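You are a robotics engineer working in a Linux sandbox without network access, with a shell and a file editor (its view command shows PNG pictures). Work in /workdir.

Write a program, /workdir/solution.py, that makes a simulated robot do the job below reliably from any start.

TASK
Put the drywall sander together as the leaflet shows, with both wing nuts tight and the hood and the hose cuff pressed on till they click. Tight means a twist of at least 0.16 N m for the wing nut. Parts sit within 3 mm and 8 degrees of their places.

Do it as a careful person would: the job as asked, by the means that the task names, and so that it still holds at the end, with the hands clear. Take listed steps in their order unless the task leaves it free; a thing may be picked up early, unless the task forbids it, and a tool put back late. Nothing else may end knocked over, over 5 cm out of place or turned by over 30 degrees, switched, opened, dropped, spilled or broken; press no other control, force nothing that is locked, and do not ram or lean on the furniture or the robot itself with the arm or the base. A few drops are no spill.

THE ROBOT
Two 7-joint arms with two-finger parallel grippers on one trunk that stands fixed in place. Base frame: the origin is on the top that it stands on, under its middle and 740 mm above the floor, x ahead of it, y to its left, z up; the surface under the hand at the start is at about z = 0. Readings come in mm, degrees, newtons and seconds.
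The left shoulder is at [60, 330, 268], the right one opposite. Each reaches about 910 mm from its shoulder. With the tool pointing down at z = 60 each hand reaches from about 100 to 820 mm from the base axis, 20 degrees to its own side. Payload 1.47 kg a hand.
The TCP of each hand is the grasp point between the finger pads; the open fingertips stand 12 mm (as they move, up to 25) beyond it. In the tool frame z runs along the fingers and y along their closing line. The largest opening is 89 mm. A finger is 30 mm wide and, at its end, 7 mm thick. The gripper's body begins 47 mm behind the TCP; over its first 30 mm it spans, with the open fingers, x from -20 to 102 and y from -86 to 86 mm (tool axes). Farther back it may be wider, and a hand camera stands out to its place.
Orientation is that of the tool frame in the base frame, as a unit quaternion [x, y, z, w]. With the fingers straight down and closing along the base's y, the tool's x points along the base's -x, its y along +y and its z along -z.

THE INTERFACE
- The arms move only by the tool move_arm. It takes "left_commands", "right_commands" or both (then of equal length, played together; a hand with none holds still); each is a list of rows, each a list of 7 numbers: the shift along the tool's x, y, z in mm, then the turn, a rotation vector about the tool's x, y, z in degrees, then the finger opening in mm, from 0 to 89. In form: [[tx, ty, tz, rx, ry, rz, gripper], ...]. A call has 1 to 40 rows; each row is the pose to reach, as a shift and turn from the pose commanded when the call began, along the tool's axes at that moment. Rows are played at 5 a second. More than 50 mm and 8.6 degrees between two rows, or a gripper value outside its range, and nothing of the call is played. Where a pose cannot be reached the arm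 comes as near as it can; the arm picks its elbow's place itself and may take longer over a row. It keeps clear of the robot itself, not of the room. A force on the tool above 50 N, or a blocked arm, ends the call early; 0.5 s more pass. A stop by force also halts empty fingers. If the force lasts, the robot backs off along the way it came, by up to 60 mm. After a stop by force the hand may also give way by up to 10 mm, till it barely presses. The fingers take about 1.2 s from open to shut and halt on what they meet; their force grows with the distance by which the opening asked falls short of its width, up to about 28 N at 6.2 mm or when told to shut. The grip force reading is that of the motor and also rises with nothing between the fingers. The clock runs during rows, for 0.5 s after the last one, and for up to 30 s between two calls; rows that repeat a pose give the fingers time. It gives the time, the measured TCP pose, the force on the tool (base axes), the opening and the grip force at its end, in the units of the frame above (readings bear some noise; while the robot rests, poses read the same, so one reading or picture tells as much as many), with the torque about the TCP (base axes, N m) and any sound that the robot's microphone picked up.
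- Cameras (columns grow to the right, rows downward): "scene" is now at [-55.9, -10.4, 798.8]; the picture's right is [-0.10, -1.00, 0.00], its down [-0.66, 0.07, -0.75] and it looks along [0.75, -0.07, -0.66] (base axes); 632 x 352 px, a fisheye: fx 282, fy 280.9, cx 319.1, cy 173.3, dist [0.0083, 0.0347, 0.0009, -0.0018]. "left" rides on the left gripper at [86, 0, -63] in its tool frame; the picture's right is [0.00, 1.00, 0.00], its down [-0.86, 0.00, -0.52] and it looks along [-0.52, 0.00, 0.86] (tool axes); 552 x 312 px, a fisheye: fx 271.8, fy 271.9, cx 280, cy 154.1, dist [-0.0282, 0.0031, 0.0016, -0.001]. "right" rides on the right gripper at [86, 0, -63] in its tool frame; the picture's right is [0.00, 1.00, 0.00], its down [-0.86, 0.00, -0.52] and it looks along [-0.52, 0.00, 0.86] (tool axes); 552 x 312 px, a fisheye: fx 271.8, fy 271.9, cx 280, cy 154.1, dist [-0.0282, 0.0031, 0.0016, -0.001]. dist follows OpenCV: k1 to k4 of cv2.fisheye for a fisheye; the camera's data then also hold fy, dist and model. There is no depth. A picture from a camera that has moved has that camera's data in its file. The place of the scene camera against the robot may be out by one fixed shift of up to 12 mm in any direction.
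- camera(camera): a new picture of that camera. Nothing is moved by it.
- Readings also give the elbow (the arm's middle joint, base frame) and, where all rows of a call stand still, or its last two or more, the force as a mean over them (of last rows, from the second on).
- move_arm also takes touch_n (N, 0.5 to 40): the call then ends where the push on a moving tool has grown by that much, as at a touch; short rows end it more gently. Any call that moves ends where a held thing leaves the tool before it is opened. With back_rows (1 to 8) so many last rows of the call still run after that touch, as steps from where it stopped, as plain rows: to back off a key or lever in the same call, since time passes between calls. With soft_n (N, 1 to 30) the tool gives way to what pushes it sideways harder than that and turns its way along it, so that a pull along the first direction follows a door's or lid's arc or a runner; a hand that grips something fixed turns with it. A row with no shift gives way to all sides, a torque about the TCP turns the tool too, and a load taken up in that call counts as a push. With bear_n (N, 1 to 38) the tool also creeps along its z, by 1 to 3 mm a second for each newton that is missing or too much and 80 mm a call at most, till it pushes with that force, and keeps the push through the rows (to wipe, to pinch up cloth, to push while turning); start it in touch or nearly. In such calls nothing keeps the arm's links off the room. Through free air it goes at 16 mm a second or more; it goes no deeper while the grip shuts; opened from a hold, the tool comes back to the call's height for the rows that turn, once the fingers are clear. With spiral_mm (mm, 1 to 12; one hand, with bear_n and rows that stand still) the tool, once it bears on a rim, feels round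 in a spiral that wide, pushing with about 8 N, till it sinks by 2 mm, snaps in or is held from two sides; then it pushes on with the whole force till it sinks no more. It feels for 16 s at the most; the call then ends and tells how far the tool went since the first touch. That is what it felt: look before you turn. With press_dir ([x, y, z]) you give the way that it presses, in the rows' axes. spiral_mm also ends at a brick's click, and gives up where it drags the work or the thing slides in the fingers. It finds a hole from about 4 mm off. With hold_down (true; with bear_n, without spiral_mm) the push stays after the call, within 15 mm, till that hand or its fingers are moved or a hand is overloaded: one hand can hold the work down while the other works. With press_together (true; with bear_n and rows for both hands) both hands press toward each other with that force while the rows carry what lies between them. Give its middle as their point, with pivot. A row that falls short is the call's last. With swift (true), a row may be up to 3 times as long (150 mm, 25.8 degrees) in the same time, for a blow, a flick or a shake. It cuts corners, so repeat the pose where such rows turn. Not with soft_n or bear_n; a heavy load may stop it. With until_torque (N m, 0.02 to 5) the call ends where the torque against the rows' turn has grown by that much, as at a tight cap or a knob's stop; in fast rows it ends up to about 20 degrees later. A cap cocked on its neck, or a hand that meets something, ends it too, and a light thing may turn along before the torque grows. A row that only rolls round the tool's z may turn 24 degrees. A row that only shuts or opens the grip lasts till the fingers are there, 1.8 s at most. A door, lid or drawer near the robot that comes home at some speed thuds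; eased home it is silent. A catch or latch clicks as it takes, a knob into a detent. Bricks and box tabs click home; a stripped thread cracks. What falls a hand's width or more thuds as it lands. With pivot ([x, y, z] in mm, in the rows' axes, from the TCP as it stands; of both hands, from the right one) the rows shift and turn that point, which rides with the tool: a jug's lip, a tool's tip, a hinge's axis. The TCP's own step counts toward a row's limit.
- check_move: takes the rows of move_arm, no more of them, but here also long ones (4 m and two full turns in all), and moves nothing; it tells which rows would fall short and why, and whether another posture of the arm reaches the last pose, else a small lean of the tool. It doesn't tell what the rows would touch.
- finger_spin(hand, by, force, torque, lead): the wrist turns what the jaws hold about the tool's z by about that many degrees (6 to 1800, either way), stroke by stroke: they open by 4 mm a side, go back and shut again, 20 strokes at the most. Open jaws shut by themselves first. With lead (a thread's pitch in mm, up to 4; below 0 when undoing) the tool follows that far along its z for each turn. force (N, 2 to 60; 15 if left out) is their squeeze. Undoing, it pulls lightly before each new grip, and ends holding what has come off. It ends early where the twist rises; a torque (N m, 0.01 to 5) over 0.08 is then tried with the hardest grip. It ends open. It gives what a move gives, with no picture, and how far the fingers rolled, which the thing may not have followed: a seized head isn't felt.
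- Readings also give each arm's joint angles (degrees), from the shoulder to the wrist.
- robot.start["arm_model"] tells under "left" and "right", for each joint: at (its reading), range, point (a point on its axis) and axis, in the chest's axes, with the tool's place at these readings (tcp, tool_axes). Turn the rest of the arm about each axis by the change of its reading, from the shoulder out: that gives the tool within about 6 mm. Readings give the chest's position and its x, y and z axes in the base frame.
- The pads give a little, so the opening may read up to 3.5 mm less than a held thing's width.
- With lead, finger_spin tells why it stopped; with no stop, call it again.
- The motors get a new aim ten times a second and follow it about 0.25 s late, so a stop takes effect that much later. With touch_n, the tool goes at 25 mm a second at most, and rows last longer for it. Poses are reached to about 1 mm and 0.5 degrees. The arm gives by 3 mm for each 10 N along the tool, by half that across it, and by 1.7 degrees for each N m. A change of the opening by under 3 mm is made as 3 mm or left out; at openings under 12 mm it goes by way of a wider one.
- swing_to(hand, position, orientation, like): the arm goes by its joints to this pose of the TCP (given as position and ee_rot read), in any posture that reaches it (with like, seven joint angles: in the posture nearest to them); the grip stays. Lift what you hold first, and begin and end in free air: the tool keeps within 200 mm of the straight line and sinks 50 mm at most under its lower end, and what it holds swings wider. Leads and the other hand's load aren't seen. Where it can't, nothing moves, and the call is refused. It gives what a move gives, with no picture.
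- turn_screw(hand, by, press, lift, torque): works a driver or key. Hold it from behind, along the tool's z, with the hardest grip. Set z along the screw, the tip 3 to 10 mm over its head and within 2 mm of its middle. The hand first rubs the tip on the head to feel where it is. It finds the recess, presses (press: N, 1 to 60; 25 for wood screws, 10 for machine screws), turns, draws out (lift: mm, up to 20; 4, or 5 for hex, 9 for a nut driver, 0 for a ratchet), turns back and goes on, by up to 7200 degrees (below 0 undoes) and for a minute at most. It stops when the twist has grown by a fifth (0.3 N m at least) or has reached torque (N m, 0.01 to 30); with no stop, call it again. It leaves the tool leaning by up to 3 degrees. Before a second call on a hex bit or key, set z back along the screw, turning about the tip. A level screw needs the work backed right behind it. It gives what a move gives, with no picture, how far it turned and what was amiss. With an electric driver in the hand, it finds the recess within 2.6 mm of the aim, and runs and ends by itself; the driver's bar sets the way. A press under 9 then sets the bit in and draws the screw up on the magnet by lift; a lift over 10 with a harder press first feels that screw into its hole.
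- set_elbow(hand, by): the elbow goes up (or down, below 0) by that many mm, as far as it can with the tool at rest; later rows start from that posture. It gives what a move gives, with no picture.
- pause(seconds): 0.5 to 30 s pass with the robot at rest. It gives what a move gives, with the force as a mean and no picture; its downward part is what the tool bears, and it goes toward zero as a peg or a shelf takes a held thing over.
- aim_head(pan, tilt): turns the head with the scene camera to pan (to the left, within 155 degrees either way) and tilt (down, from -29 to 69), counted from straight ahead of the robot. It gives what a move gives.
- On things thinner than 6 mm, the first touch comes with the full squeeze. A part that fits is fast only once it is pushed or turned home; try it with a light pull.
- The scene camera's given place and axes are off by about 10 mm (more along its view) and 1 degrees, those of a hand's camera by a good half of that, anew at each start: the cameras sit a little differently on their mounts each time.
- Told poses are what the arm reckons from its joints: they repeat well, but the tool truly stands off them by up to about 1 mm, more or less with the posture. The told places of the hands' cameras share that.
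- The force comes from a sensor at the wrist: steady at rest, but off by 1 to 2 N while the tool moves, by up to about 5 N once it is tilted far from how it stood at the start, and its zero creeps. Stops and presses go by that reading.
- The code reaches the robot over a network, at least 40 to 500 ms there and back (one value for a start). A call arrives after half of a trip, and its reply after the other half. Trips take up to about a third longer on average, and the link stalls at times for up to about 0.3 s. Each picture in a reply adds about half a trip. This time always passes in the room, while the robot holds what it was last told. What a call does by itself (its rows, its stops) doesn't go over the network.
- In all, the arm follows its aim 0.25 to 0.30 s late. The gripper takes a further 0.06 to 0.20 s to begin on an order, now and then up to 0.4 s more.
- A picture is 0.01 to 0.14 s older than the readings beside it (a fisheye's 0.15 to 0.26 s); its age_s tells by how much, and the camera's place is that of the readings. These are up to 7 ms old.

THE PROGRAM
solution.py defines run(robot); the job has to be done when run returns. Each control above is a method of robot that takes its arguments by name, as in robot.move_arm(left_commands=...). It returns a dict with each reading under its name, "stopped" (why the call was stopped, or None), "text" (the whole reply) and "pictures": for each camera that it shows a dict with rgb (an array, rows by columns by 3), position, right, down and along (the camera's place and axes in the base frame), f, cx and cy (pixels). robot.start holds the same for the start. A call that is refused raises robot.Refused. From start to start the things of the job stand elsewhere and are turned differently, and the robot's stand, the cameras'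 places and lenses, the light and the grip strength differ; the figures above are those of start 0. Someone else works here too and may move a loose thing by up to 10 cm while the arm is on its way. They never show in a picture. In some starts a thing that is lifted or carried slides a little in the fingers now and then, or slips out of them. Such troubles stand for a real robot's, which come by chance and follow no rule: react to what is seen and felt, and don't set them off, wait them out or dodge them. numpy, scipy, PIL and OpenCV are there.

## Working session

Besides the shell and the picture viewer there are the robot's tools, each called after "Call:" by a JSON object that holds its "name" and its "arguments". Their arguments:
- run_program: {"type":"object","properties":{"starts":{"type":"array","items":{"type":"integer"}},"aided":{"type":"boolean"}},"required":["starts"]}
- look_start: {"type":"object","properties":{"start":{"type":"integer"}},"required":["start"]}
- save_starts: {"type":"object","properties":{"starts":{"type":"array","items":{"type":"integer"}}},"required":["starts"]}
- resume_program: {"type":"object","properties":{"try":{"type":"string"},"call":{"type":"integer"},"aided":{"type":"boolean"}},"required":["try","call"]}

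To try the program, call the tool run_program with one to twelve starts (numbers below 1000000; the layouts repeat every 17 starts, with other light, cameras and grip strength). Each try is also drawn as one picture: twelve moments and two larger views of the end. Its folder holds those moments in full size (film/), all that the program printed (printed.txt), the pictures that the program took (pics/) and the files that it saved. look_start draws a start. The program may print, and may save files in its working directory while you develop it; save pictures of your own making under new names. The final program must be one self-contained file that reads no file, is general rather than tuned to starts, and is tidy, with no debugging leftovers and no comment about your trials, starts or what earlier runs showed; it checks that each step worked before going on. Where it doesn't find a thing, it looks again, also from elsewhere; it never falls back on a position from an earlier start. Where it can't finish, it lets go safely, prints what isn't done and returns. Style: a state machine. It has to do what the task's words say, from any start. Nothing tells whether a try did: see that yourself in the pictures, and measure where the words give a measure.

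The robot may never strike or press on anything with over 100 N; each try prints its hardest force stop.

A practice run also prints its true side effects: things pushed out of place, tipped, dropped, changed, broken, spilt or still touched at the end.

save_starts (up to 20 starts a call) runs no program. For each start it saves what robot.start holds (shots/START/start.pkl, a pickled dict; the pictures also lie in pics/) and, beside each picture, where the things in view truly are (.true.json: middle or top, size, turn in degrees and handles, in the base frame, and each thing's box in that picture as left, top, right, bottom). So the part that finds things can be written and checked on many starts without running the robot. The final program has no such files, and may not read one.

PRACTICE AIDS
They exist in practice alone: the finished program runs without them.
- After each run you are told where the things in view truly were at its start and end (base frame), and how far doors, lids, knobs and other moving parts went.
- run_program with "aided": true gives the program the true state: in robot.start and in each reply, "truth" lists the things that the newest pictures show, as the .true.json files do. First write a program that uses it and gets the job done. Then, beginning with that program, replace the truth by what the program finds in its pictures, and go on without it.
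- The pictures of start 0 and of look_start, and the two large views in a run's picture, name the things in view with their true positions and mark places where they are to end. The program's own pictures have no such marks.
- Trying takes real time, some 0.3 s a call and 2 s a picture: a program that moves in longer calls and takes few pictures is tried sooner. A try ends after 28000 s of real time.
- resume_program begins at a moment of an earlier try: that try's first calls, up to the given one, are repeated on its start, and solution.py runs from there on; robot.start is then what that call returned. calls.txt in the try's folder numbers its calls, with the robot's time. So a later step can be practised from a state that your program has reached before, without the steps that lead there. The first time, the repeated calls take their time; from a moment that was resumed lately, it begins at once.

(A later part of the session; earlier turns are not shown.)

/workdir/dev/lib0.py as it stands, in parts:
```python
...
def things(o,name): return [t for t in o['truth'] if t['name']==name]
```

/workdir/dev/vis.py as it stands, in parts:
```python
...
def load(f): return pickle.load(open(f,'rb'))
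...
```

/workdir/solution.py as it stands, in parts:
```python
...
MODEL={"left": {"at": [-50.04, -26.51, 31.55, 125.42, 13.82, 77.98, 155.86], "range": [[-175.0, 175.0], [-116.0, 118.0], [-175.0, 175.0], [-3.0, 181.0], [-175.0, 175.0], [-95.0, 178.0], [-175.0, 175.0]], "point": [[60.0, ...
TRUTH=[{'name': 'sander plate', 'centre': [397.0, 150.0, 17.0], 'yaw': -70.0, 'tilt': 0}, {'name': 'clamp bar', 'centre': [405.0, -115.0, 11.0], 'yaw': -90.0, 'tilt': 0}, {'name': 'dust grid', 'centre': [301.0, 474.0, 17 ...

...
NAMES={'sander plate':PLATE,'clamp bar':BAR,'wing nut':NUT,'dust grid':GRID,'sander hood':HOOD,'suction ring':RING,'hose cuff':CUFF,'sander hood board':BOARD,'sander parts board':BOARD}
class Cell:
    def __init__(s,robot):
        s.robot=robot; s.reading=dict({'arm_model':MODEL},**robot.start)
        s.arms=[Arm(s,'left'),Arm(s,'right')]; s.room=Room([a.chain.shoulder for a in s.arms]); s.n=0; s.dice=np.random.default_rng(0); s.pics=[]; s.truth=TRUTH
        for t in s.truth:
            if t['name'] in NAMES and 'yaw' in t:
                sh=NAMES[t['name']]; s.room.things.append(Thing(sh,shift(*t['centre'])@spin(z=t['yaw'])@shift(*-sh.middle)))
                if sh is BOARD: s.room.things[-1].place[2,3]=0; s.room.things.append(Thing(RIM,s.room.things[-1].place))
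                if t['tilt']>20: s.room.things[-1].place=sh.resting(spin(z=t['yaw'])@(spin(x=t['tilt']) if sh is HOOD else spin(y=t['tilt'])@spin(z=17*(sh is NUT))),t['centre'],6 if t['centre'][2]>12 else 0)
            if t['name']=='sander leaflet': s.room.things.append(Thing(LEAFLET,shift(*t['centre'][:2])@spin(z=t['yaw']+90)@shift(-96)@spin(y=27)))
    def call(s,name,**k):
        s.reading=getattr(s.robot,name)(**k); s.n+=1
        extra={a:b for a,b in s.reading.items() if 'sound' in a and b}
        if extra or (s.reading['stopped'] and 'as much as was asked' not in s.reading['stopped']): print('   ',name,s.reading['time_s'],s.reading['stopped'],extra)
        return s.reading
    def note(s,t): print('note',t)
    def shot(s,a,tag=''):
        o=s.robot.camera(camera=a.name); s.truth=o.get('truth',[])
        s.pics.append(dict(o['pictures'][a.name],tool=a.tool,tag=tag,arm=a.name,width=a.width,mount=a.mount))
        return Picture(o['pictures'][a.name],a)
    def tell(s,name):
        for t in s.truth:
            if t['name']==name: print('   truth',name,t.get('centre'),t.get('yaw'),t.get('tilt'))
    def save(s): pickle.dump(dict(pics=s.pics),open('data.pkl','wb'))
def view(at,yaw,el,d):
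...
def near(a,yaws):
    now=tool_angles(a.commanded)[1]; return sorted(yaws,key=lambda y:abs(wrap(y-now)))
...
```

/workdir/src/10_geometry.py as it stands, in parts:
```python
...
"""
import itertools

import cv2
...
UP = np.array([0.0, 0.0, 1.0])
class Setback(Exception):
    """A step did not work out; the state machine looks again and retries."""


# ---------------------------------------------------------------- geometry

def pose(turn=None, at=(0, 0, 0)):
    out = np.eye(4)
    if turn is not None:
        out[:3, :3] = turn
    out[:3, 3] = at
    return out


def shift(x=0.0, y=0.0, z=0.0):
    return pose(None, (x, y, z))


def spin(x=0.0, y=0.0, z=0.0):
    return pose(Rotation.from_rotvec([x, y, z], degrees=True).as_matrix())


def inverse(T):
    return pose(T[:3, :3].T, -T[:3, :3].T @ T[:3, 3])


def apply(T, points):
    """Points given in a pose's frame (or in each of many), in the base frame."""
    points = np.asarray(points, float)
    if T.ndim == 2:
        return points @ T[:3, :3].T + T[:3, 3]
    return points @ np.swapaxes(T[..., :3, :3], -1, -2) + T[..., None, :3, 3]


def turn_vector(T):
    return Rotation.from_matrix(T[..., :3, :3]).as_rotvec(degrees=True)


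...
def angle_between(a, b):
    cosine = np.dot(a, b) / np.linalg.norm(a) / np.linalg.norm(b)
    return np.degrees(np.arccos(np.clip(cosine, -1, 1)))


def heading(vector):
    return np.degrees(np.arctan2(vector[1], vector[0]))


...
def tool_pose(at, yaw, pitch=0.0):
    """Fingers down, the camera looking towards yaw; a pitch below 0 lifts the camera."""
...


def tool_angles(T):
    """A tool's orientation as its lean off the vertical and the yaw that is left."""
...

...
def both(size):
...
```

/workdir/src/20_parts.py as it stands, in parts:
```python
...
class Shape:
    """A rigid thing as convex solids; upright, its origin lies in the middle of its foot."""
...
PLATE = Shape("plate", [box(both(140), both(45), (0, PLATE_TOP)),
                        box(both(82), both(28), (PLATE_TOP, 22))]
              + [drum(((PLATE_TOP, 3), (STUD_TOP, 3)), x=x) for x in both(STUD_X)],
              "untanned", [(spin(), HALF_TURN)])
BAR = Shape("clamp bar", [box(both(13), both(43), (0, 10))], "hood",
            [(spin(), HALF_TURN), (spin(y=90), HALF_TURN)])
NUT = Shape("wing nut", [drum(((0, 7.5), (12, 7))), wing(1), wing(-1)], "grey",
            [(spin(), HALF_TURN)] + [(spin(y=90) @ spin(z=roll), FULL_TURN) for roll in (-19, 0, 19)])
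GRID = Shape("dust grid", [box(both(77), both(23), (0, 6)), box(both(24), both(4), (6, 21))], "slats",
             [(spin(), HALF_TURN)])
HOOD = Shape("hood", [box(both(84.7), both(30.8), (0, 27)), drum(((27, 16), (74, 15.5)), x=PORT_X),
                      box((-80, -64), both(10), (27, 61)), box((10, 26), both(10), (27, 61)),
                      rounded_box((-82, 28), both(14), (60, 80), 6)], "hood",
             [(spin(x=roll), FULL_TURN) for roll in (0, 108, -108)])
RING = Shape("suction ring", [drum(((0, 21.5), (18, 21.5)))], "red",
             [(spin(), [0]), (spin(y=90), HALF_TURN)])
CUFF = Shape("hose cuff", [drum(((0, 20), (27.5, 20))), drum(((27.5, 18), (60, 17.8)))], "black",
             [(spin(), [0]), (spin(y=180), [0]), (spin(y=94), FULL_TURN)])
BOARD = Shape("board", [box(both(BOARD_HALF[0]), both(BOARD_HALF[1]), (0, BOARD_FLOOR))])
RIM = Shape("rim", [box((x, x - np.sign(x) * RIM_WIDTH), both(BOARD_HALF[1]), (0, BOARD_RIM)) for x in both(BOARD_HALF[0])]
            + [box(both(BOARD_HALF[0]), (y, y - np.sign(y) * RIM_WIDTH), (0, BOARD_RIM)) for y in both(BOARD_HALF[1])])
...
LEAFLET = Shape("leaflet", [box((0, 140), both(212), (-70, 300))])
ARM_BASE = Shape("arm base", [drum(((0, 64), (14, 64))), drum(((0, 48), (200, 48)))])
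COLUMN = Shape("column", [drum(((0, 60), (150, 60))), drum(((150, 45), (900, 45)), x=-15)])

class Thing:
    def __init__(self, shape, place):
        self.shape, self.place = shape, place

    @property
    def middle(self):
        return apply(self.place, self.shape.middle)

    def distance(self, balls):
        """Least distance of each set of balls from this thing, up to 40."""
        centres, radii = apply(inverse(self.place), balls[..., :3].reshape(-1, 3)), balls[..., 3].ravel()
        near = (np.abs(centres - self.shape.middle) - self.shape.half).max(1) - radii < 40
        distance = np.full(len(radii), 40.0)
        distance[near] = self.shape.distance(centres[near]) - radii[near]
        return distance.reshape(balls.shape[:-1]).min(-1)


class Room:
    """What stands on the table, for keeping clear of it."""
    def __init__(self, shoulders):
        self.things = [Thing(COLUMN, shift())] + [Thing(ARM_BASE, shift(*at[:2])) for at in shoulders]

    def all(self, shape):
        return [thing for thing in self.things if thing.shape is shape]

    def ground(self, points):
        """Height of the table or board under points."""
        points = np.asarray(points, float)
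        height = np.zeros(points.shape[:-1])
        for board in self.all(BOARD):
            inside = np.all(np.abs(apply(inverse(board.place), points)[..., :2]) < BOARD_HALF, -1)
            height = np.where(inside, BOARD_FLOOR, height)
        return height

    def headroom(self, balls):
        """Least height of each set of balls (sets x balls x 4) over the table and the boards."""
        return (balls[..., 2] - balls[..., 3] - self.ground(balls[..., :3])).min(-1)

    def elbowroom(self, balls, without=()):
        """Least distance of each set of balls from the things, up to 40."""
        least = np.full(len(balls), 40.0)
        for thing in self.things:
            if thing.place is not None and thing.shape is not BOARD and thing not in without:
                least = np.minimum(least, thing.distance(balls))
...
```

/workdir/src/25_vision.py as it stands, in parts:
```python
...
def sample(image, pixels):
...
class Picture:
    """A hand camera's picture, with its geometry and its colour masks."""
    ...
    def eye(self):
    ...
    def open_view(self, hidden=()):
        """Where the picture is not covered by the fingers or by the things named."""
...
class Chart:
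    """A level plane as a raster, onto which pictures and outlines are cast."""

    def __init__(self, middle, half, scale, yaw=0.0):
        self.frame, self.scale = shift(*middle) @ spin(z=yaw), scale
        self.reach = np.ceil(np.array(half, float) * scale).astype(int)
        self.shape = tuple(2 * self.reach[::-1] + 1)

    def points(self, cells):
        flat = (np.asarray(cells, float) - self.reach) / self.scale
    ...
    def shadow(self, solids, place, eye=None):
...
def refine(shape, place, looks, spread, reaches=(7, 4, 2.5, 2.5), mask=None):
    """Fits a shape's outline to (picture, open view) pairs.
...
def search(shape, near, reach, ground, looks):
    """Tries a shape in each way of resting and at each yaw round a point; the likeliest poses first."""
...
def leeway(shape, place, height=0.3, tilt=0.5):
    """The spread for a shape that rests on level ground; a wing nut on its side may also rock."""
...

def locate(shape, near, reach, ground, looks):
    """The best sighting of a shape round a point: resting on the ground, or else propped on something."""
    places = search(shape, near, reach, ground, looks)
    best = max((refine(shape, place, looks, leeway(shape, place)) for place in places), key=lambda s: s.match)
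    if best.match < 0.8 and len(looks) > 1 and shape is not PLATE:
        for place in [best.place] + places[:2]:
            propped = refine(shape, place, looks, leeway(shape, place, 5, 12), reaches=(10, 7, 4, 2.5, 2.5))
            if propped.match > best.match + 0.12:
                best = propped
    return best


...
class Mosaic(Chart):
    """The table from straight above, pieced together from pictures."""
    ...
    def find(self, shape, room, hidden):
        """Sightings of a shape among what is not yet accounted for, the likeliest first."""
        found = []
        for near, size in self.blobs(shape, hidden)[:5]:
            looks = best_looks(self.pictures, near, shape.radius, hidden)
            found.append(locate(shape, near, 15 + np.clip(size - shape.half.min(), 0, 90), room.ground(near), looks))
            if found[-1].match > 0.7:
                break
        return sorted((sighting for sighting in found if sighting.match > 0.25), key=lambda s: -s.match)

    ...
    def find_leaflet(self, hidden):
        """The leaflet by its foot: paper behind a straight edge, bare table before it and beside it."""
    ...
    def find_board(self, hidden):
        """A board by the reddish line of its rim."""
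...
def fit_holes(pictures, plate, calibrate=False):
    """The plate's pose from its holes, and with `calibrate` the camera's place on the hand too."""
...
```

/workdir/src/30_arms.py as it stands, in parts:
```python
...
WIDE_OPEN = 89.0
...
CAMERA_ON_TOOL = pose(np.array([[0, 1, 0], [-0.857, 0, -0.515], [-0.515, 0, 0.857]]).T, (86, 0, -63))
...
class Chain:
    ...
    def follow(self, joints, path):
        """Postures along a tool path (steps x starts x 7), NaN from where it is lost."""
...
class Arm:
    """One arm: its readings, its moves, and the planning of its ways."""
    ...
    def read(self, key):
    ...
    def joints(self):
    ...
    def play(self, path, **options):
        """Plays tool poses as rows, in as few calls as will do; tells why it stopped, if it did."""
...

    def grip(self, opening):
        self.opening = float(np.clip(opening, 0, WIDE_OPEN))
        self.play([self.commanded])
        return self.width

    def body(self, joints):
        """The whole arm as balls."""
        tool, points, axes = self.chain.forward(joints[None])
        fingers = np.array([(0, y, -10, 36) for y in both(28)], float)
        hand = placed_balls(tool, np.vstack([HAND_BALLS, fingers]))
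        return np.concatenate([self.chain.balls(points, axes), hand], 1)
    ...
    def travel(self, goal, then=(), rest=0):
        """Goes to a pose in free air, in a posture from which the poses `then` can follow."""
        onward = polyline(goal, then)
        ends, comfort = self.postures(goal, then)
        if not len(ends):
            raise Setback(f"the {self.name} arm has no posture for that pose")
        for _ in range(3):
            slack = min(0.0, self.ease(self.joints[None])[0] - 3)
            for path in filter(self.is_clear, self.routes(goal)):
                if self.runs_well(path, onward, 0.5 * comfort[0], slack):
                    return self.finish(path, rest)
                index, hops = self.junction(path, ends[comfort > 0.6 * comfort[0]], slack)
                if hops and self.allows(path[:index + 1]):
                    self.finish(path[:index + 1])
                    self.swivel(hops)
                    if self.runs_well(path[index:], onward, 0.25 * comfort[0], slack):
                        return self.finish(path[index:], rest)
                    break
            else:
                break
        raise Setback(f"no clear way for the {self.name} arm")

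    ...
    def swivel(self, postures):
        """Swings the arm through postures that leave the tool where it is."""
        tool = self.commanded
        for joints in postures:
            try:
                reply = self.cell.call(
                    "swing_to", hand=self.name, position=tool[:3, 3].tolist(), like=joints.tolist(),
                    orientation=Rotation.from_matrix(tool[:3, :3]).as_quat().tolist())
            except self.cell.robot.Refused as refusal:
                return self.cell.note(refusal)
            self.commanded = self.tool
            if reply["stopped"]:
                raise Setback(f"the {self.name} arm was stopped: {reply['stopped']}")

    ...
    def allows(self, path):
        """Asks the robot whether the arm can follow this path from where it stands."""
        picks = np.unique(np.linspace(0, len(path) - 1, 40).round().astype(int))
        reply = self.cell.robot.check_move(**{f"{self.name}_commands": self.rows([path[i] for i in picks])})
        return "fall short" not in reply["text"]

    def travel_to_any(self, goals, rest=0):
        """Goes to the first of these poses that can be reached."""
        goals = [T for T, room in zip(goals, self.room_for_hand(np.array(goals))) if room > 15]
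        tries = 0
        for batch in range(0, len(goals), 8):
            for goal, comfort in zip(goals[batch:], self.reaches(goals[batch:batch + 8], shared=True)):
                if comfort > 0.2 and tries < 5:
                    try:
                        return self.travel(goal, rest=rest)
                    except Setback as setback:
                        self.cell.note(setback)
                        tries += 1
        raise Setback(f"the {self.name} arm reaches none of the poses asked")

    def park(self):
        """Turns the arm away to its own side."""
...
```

```bash
cd /workdir && cat > src/50_eyes.py <<'E'
# ---------------------------------------------------------------- looking round

SURVEY_VIEWS = ((260, 50), (400, 140), (400, 420), (260, 490), (260, 270))
CLEAR_MATCH = 0.42


def view_pose(at, yaw, elevation, distance):
    """The tool pose whose camera looks at a point from this elevation and distance."""
    tool = tool_pose((0, 0, 0), yaw, 59 - elevation)
    camera = tool @ CAMERA_ON_TOOL
    return shift(*(np.asarray(at) - distance * camera[:3, 2] - camera[:3, 3])) @ tool


class Eyes:
    """Takes pictures with the hands' cameras and keeps the room up to date."""

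    def __init__(self, cell):
        self.cell, self.room, self.plate = cell, cell.room, cell.room.all(PLATE)[0]

    def look(self, arm, at, yaws, elevations, distances):
        """A picture from the first of these views that the arm can reach."""
        arm.other.park()
        arm.travel_to_any([view_pose(at, yaw, elevation, distance)
                           for distance in distances for elevation in elevations for yaw in yaws], rest=1)
        return arm.picture()

    def hiding(self, but=None):
        """The known things, whose image must not be taken for another's."""
        return [thing for thing in self.room.things
                if thing.place is not None and thing is not but and thing.shape not in (BOARD, RIM)]

    def sweep(self, scatter):
        """Pictures of the whole table from above; scatter varies the points of view."""
        pictures = []
        for arm in self.cell.arms[::-1]:
            arm.grip(WIDE_OPEN)
            for x, y in SURVEY_VIEWS:
                at = np.r_[(x, arm.side * y) + self.cell.dice.uniform(-scatter, scatter, 2), 0]
                with contextlib.suppress(Blocked):
                    pictures.append(self.look(arm, at, (0, 20, -20, 45, -45, 180), [90], [400]))
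        if not pictures:
            raise Setback("no view of the table")
        return pictures

    def survey(self, scatter=0):
        """Finds the leaflet and the plate, calibrates the cameras on the plate, then finds the rest."""
        pictures = self.sweep(scatter)
        mosaic = Mosaic(pictures)
        if not self.room.all(LEAFLET):
            place = mosaic.find_leaflet(self.hiding())
            if place is None:
                raise Setback("the leaflet was not found")
            self.room.things.append(Thing(LEAFLET, place))
        self.find_plate(mosaic)
        for arm in self.cell.arms:
            if not arm.calibrated:
                self.calibrate(arm, [picture for picture in pictures if picture.arm is arm])
        mosaic = Mosaic(pictures)
        self.room.things = [thing for thing in self.room.things if thing.shape not in (BOARD, RIM)]
        for _ in range(2):
            place = mosaic.find_board(self.hiding() + self.room.all(BOARD))
            if place is not None:
                self.room.things += [Thing(BOARD, place), Thing(RIM, place)]
        for part in self.room.loose():
            part.place = None
        self.find_missing(mosaic)

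    def find_plate(self, mosaic):
        built = [self.plate, *self.room.fitted()]
        found = mosaic.find(PLATE, self.room, [thing for thing in self.hiding() if thing.shape not in PARTS + (PLATE,)])
        if found:
            place, before = found[0].place, self.plate.place
            flipped = before is not None and place[:3, 0] @ before[:3, 0] < 0
            self.room.move_plate(place @ spin(z=180 * flipped))
        elif len(built) == 1:
            raise Setback("the plate was not found")

    def find_missing(self, mosaic):
        for part in self.room.loose():
            if part.place is None:
                found = mosaic.find(part.shape, self.room, self.hiding())
                part.place = found[0].place if found else None

    def calibrate(self, arm, pictures):
        """Works out how the camera sits on the hand, from the plate's holes seen from all round."""
        bearing = heading(self.plate.middle - arm.chain.shoulder)
        for turn, elevation, distance in ((60, 80, 240), (130, 62, 200), (230, 70, 215), (300, 58, 200)):
            yaws = bearing + turn + np.array([0, 15, -15, 30, -30])
            with contextlib.suppress(Blocked):
                pictures.append(self.look(arm, self.plate.middle, yaws, [elevation], [distance, distance + 50]))
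        for _ in range(2):
            fit = fit_holes(pictures, self.plate.place, calibrate=True)
            if fit is None or fit[2] > 1.5:
                arm.mount, arm.calibrated = np.eye(4), False
                raise Setback(f"the {arm.name} camera could not be calibrated")
            arm.mount, arm.calibrated = fit[1], True
            self.room.move_plate(fit[0])

    def close_pictures(self, arm, thing):
        """Two near pictures of a thing: from straight above, and aslant from another side."""
        distances = 130 + 0.8 * thing.shape.radius + thing.shape.half[2] + np.array([15, 75, 150])
        turns = np.array(sorted(range(-180, 180, 30), key=abs))
        first = self.look(arm, thing.middle, tool_angles(arm.commanded)[1] + turns, (88, 75, 62), distances)
        turns = np.array([60, -60, 90, -90, 35, -35, 130, -130, 0])
        return [first, self.look(arm, thing.middle, tool_angles(arm.commanded)[1] + turns, (74, 60), distances)]

    def measure(self, arm, part):
        """Measures a loose part from near by; looks farther round if it is not where it was."""
        for _ in range(3):
            last = part.middle
            pictures = self.close_pictures(arm, part)
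            looks = [(picture, picture.open_view(self.hiding(but=part))) for picture in pictures]
            sighting = locate(part.shape, last, 25, self.room.ground(last), looks, guess=part.place)
            if sighting.match > CLEAR_MATCH:
                part.place = self.room.grounded(part.shape, sighting.place)
                if np.linalg.norm(part.middle - last) < 30:
                    return self.review(arm, pictures, part)
            else:
                part.place = None
                self.seek(arm, last)
                if part.place is None:
                    break
        part.place = None
        raise Setback(f"the {part.shape.name} is not where it was seen")

    def review(self, arm, pictures, part):
        """Makes sure that a part's neighbours still lie where they were seen."""
        gone = [other for other in self.room.loose() if other is not part and other.place is not None
                and np.linalg.norm(other.middle - part.middle) < 130 and self.is_gone(other, pictures)]
        if gone:
            for other in gone:
                other.place = None
            self.seek(arm, part.middle)

    def is_gone(self, thing, pictures):
        """Whether pictures show the place of a thing without the thing in it."""
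        chart = Chart(thing.middle, (1.6 * thing.shape.radius,) * 2, min(40 / thing.shape.radius, 1.5))
        covered = seen = whole = 0
        for picture in pictures:
            pixels, inside = chart.pixels(picture), chart.shadow(thing.shape.solids, thing.place, picture.eye)
            view = inside * sample(picture.open_view(self.hiding(but=thing)), pixels)
            covered += np.sum(view * sample(picture.masks[thing.shape.mask], pixels))
            seen, whole = seen + view.sum(), max(whole, inside.sum())
        return seen > 0.4 * whole and covered < 0.6 * seen

    def seek(self, arm, near):
        """Looks for the missing parts round a point."""
        pictures = []
        for offset in both(45):
            yaws = tool_angles(arm.commanded)[1] + np.array(sorted(range(-180, 180, 30), key=abs))
            with contextlib.suppress(Blocked):
                pictures.append(self.look(arm, (near[0] + offset, near[1], 0), yaws, (90, 75), (330, 400)))
        if pictures:
            self.find_missing(Mosaic(pictures))

    def measure_plate(self, arm):
        """Measures the plate from near by: by its holes, else by its outline, or by the hood once that is on."""
        for _ in range(2):
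            hood = next((part for part in self.room.fitted() if part.shape is HOOD), None)
            base = hood or self.plate
            pictures = self.close_pictures(arm, base)
            covers = [part for part in self.room.fitted() if part.shape in (RING, CUFF)]
            covers += [thing for thing in self.hiding() if thing is not self.plate and thing.seat is None]
            looks = [(picture, picture.open_view(covers)) for picture in pictures]
            sighting = refine(base.shape, base.place, looks, leeway(base.shape, base.place), reaches=(14, 7, 4, 2.5, 2.5))
            if sighting.match > 0.3:
                place = sighting.place @ inverse(hood.seat) if hood else sighting.place
                place = shift(*place[:2, 3]) @ spin(z=heading(place[:3, 0]))
                bare = all(part.shape in (BAR, NUT) for part in self.room.fitted())
                fit = fit_holes(pictures, place) if bare else None
                return self.room.move_plate(fit[0] if fit and fit[2] < 1.5 else place)
            self.survey(scatter=30)
        raise Setback("the plate could not be measured")


E
python3 - <<'E'
import re
g=open('/workdir/src/10_geometry.py').read()
g=g.replace("import itertools\n","import contextlib\nimport itertools\n")
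g=g.replace('''    """A step did not work out; the state machine looks again and retries."""
''','''    """A step did not work out; the state machine looks again and retries."""


class Blocked(Setback):
    """An arm found no way to a pose."""
''')
open('/workdir/src/10_geometry.py','w').write(g)
s=open('/workdir/src/30_arms.py').read()
s=s.replace('raise Setback(f"the {self.name} arm has no posture','raise Blocked(f"the {self.name} arm has no posture')
s=s.replace('raise Setback(f"no clear way','raise Blocked(f"no clear way')
s=s.replace('raise Setback(f"the {self.name} arm reaches none','raise Blocked(f"the {self.name} arm reaches none')
s=s.replace('''                    try:
                        return self.travel(goal, rest=rest)
                    except Setback as setback:
                        self.cell.note(setback)
                        tries += 1
''','''                    tries += 1
                    with contextlib.suppress(Blocked):
                        return self.travel(goal, rest=rest)
''')
s=s.replace('''            except self.cell.robot.Refused as refusal:
                return self.cell.note(refusal)
''','''            except self.cell.robot.Refused:
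                return
''')
s=s.replace('''    def grip(self, opening):
        self.opening = float(np.clip(opening, 0, WIDE_OPEN))
        self.play([self.commanded])
        return self.width
''','''    def grip(self, opening):
        opening = float(np.clip(opening, 0, WIDE_OPEN))
        if opening != self.opening:
            self.opening = opening
            self.play([self.commanded])
        return self.width

    def picture(self):
        return Picture(self.cell.call("camera", camera=self.name)["pictures"][self.name], self)
''')
s+='''class Cell:
    """The robot, its last readings, and what is known of the room."""

    def __init__(self, robot):
        self.robot, self.reading = robot, dict(robot.start)
        self.dice = np.random.default_rng(0)
        self.arms = [Arm(self, "left"), Arm(self, "right")]
        self.room = Room([arm.chain.shoulder for arm in self.arms])
        self.sounds = []

    def call(self, name, **arguments):
        reply = getattr(self.robot, name)(**arguments)
        self.reading.update(reply)
        self.sounds += [line for line in reply["text"].splitlines() if line.startswith("heard")]
        return reply


'''
open('/workdir/src/30_arms.py','w').write(s)
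p=open('/workdir/src/20_parts.py').read()
p=p.replace('''BOARD = Shape("board"''','''PARTS = (HOOD, CUFF, BAR, BAR, RING, GRID, NUT, NUT)
BOARD = Shape("board"''')
p=p.replace('''class Thing:
    def __init__(self, shape, place):
        self.shape, self.place = shape, place
''','''class Thing:
    """A shape at a place (None while it is unknown); a fitted part has its seat in the plate's frame too."""

    def __init__(self, shape, place=None):
        self.shape, self.place, self.seat = shape, place, None
''')
p=p.replace('''        self.things = [Thing(COLUMN, shift())] + [Thing(ARM_BASE, shift(*at[:2])) for at in shoulders]

    def all(self, shape):
        return [thing for thing in self.things if thing.shape is shape]
''','''        self.things = [Thing(COLUMN, shift())] + [Thing(ARM_BASE, shift(*at[:2])) for at in shoulders]
        self.things += [Thing(shape) for shape in (PLATE, *PARTS)]

    def all(self, shape):
        return [thing for thing in self.things if thing.shape is shape]

    def loose(self):
        return [thing for thing in self.things if thing.shape in PARTS and thing.seat is None]

    def fitted(self):
        return [thing for thing in self.things if thing.seat is not None]

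    def move_plate(self, place):
        self.all(PLATE)[0].place = place
        for part in self.fitted():
            part.place = place @ part.seat

    def grounded(self, shape, place):
        """A pose set down on the table or board, if it is that near to it."""
        corners = apply(place, shape.corners)
        height = (corners[:, 2] - self.ground(corners)).min()
        return shift(z=-height) @ place if -4 < height < 2 else place
''')
open('/workdir/src/20_parts.py','w').write(p)
v=open('/workdir/src/25_vision.py').read()
v=v.replace('''def locate(shape, near, reach, ground, looks):''','''def locate(shape, near, reach, ground, looks, guess=None):''')
v=v.replace('''    places = search(shape, near, reach, ground, looks)
    best =''','''    places = ([] if guess is None else [guess]) + search(shape, near, reach, ground, looks)
    best =''')
v=v.replace('''            found.append(locate(shape, near, 15 + np.clip(size - shape.half.min(), 0, 90), room.ground(near), looks))
''','''            ground = 0 if shape is PLATE else room.ground(near)
            found.append(locate(shape, near, 15 + np.clip(size - shape.half.min(), 0, 90), ground, looks))
''')
open('/workdir/src/25_vision.py','w').write(v)
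E
cat > dev/build.py <<'E'
import sys,glob
src=''.join(open(f).read() for f in sorted(glob.glob('/workdir/src/*.py')))
open('/workdir/solution.py','w').write(src+''.join('\n\n'+open(f).read() for f in sys.argv[1:]))
E
cat > dev/debug.py <<'E'
import pickle,time
np.set_printoptions(precision=1,suppress=True,linewidth=200)
NAMES={'sander plate':PLATE,'clamp bar':BAR,'wing nut':NUT,'dust grid':GRID,'sander hood':HOOD,'suction ring':RING,'hose cuff':CUFF,'sander hood board':BOARD,'sander parts board':BOARD}
DBG=dict(pics=[],truth=[],log=[],state='')
def say(c,*a): print(f"[{c.reading['time_s']:.0f}s cpu{time.process_time():.0f} #{DBG.get('n',0)}]",*a)
class Spy:
    def __init__(s,r): s.r=r; s.Refused=r.Refused; s.start=r.start
    def __getattr__(s,n):
        f=getattr(s.r,n)
        def g(**k):
            try: o=f(**k)
            except s.Refused as e: print('   REFUSED',n,e,np.round(k.get('like',[]))); raise
            DBG['n']=DBG.get('n',0)+1
            if n=='check_move' and 'fall short' in o['text']: print('   check:',o['text'][o['text'].find('('):][:150])
            if n=='swing_to': DBG['swings']=DBG.get('swings',0)+1
            if o.get('truth'): DBG['truth']=o['truth']
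            if o.get('stopped') and 'as much as was asked' not in o['stopped']: print('   STOP',o['time_s'],o['stopped'][:200])
            for l in o['text'].splitlines():
                if l.startswith('heard'): print('   SOUND',o.get('time_s'),l)
            return o
        return g
_pic=Arm.picture
def picture(a):
    p=_pic(a); DBG['pics'].append(dict(p.data,tool=p.tool,width=p.opening,arm=a.name,mount=a.mount,truth=DBG['truth'],state=DBG['state'],time=a.cell.reading['time_s'],load=a.load and (a.load.part.shape.name,a.load.in_hand))); return p
Arm.picture=picture
_fin=Arm.finish
def finish(a,path,rest=0):
    pred=a.chain.follow(a.joints[None],path)[-1,0]; _fin(a,path,rest)
    if not np.abs(pred-a.joints).max()<12: print('   posture off',pred,a.joints)
Arm.finish=finish
_trav=Arm.travel
def travel(a,goal,then=(),rest=0):
    try: return _trav(a,goal,then,rest)
    except Blocked as e: print('   blocked:',e,a.joints,goal[:3,3],*tool_angles(goal)); raise
Arm.travel=travel
def true_of(th):
    ts=[t for t in DBG['truth'] if NAMES.get(t['name']) is th.shape and 'centre' in t]
    if not ts or th.place is None: return ''
    t=min(ts,key=lambda t:np.linalg.norm(t['centre']-th.middle))
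    return f"err {th.middle-t['centre']} true yaw {t['yaw']} tilt {t['tilt']}"
def desc(th): return f"{th.shape.name} "+('?' if th.place is None else f"{th.middle} yaw {heading(th.place[:3,0]):.1f} tilt {angle_between(th.place[:3,2],UP):.0f} {true_of(th)}")
_loc=locate
def locate(*a,**k):
    r=_loc(*a,**k); DBG['match']=round(float(r.match),2); return r
_meas=Eyes.measure
def measure(s,arm,part):
    _meas(s,arm,part); say(s.cell,'measured',arm.name[0],desc(part),'match',DBG['match'])
Eyes.measure=measure
_mp=Eyes.measure_plate
def measure_plate(s,arm):
    _mp(s,arm); say(s.cell,'plate',arm.name[0],desc(s.plate))
Eyes.measure_plate=measure_plate
_seek=Eyes.seek
def seek(s,arm,near):
    miss=[p for p in s.room.loose() if p.place is None]; _seek(s,arm,near); say(s.cell,'SEEK',near,[desc(p) for p in miss])
Eyes.seek=seek
_cal=Eyes.calibrate
def calibrate(s,arm,pics):
    _cal(s,arm,pics); say(s.cell,'mount',arm.name,arm.mount[:3,3],turn_vector(arm.mount).round(2).tolist(),'rms %.2f'%fit_holes(pics,s.plate.place,True)[2],len(pics))
Eyes.calibrate=calibrate
def dump(c):
    pickle.dump(dict(pics=DBG['pics'],room=[(t.shape.name,t.place) for t in c.room.things],mounts={a.name:a.mount for a in c.arms},start={k:v for k,v in c.robot.start.items() if k!='pictures'}),open('data.pkl','wb'))
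E
cat > dev/y1.py <<'E'
def run(robot):
    c=Cell(Spy(robot)); e=Eyes(c); bad=[]
    try:
        DBG['state']='survey'; e.survey(); say(c,'surveyed',[t.shape.name for t in c.room.things if t.place is None],len(c.room.all(BOARD)))
        for part in c.room.all(NUT)+[p for p in c.room.all(HOOD)+c.room.all(CUFF) if p.place is not None and (p.shape is CUFF or p.place[2,2]<.5)]:
            if part.place is None: continue
            DBG['state']=part.shape.name; arm=min(c.arms,key=lambda a:np.linalg.norm(a.chain.shoulder-part.middle))
            try: e.measure(arm,part)
            except Setback as s: print('SETBACK',s)
    finally: dump(c); print('swings',DBG.get('swings'))
E
python3 dev/build.py dev/debug.py dev/y1.py && python3 -c "import solution"
```

```text
(no output)
```

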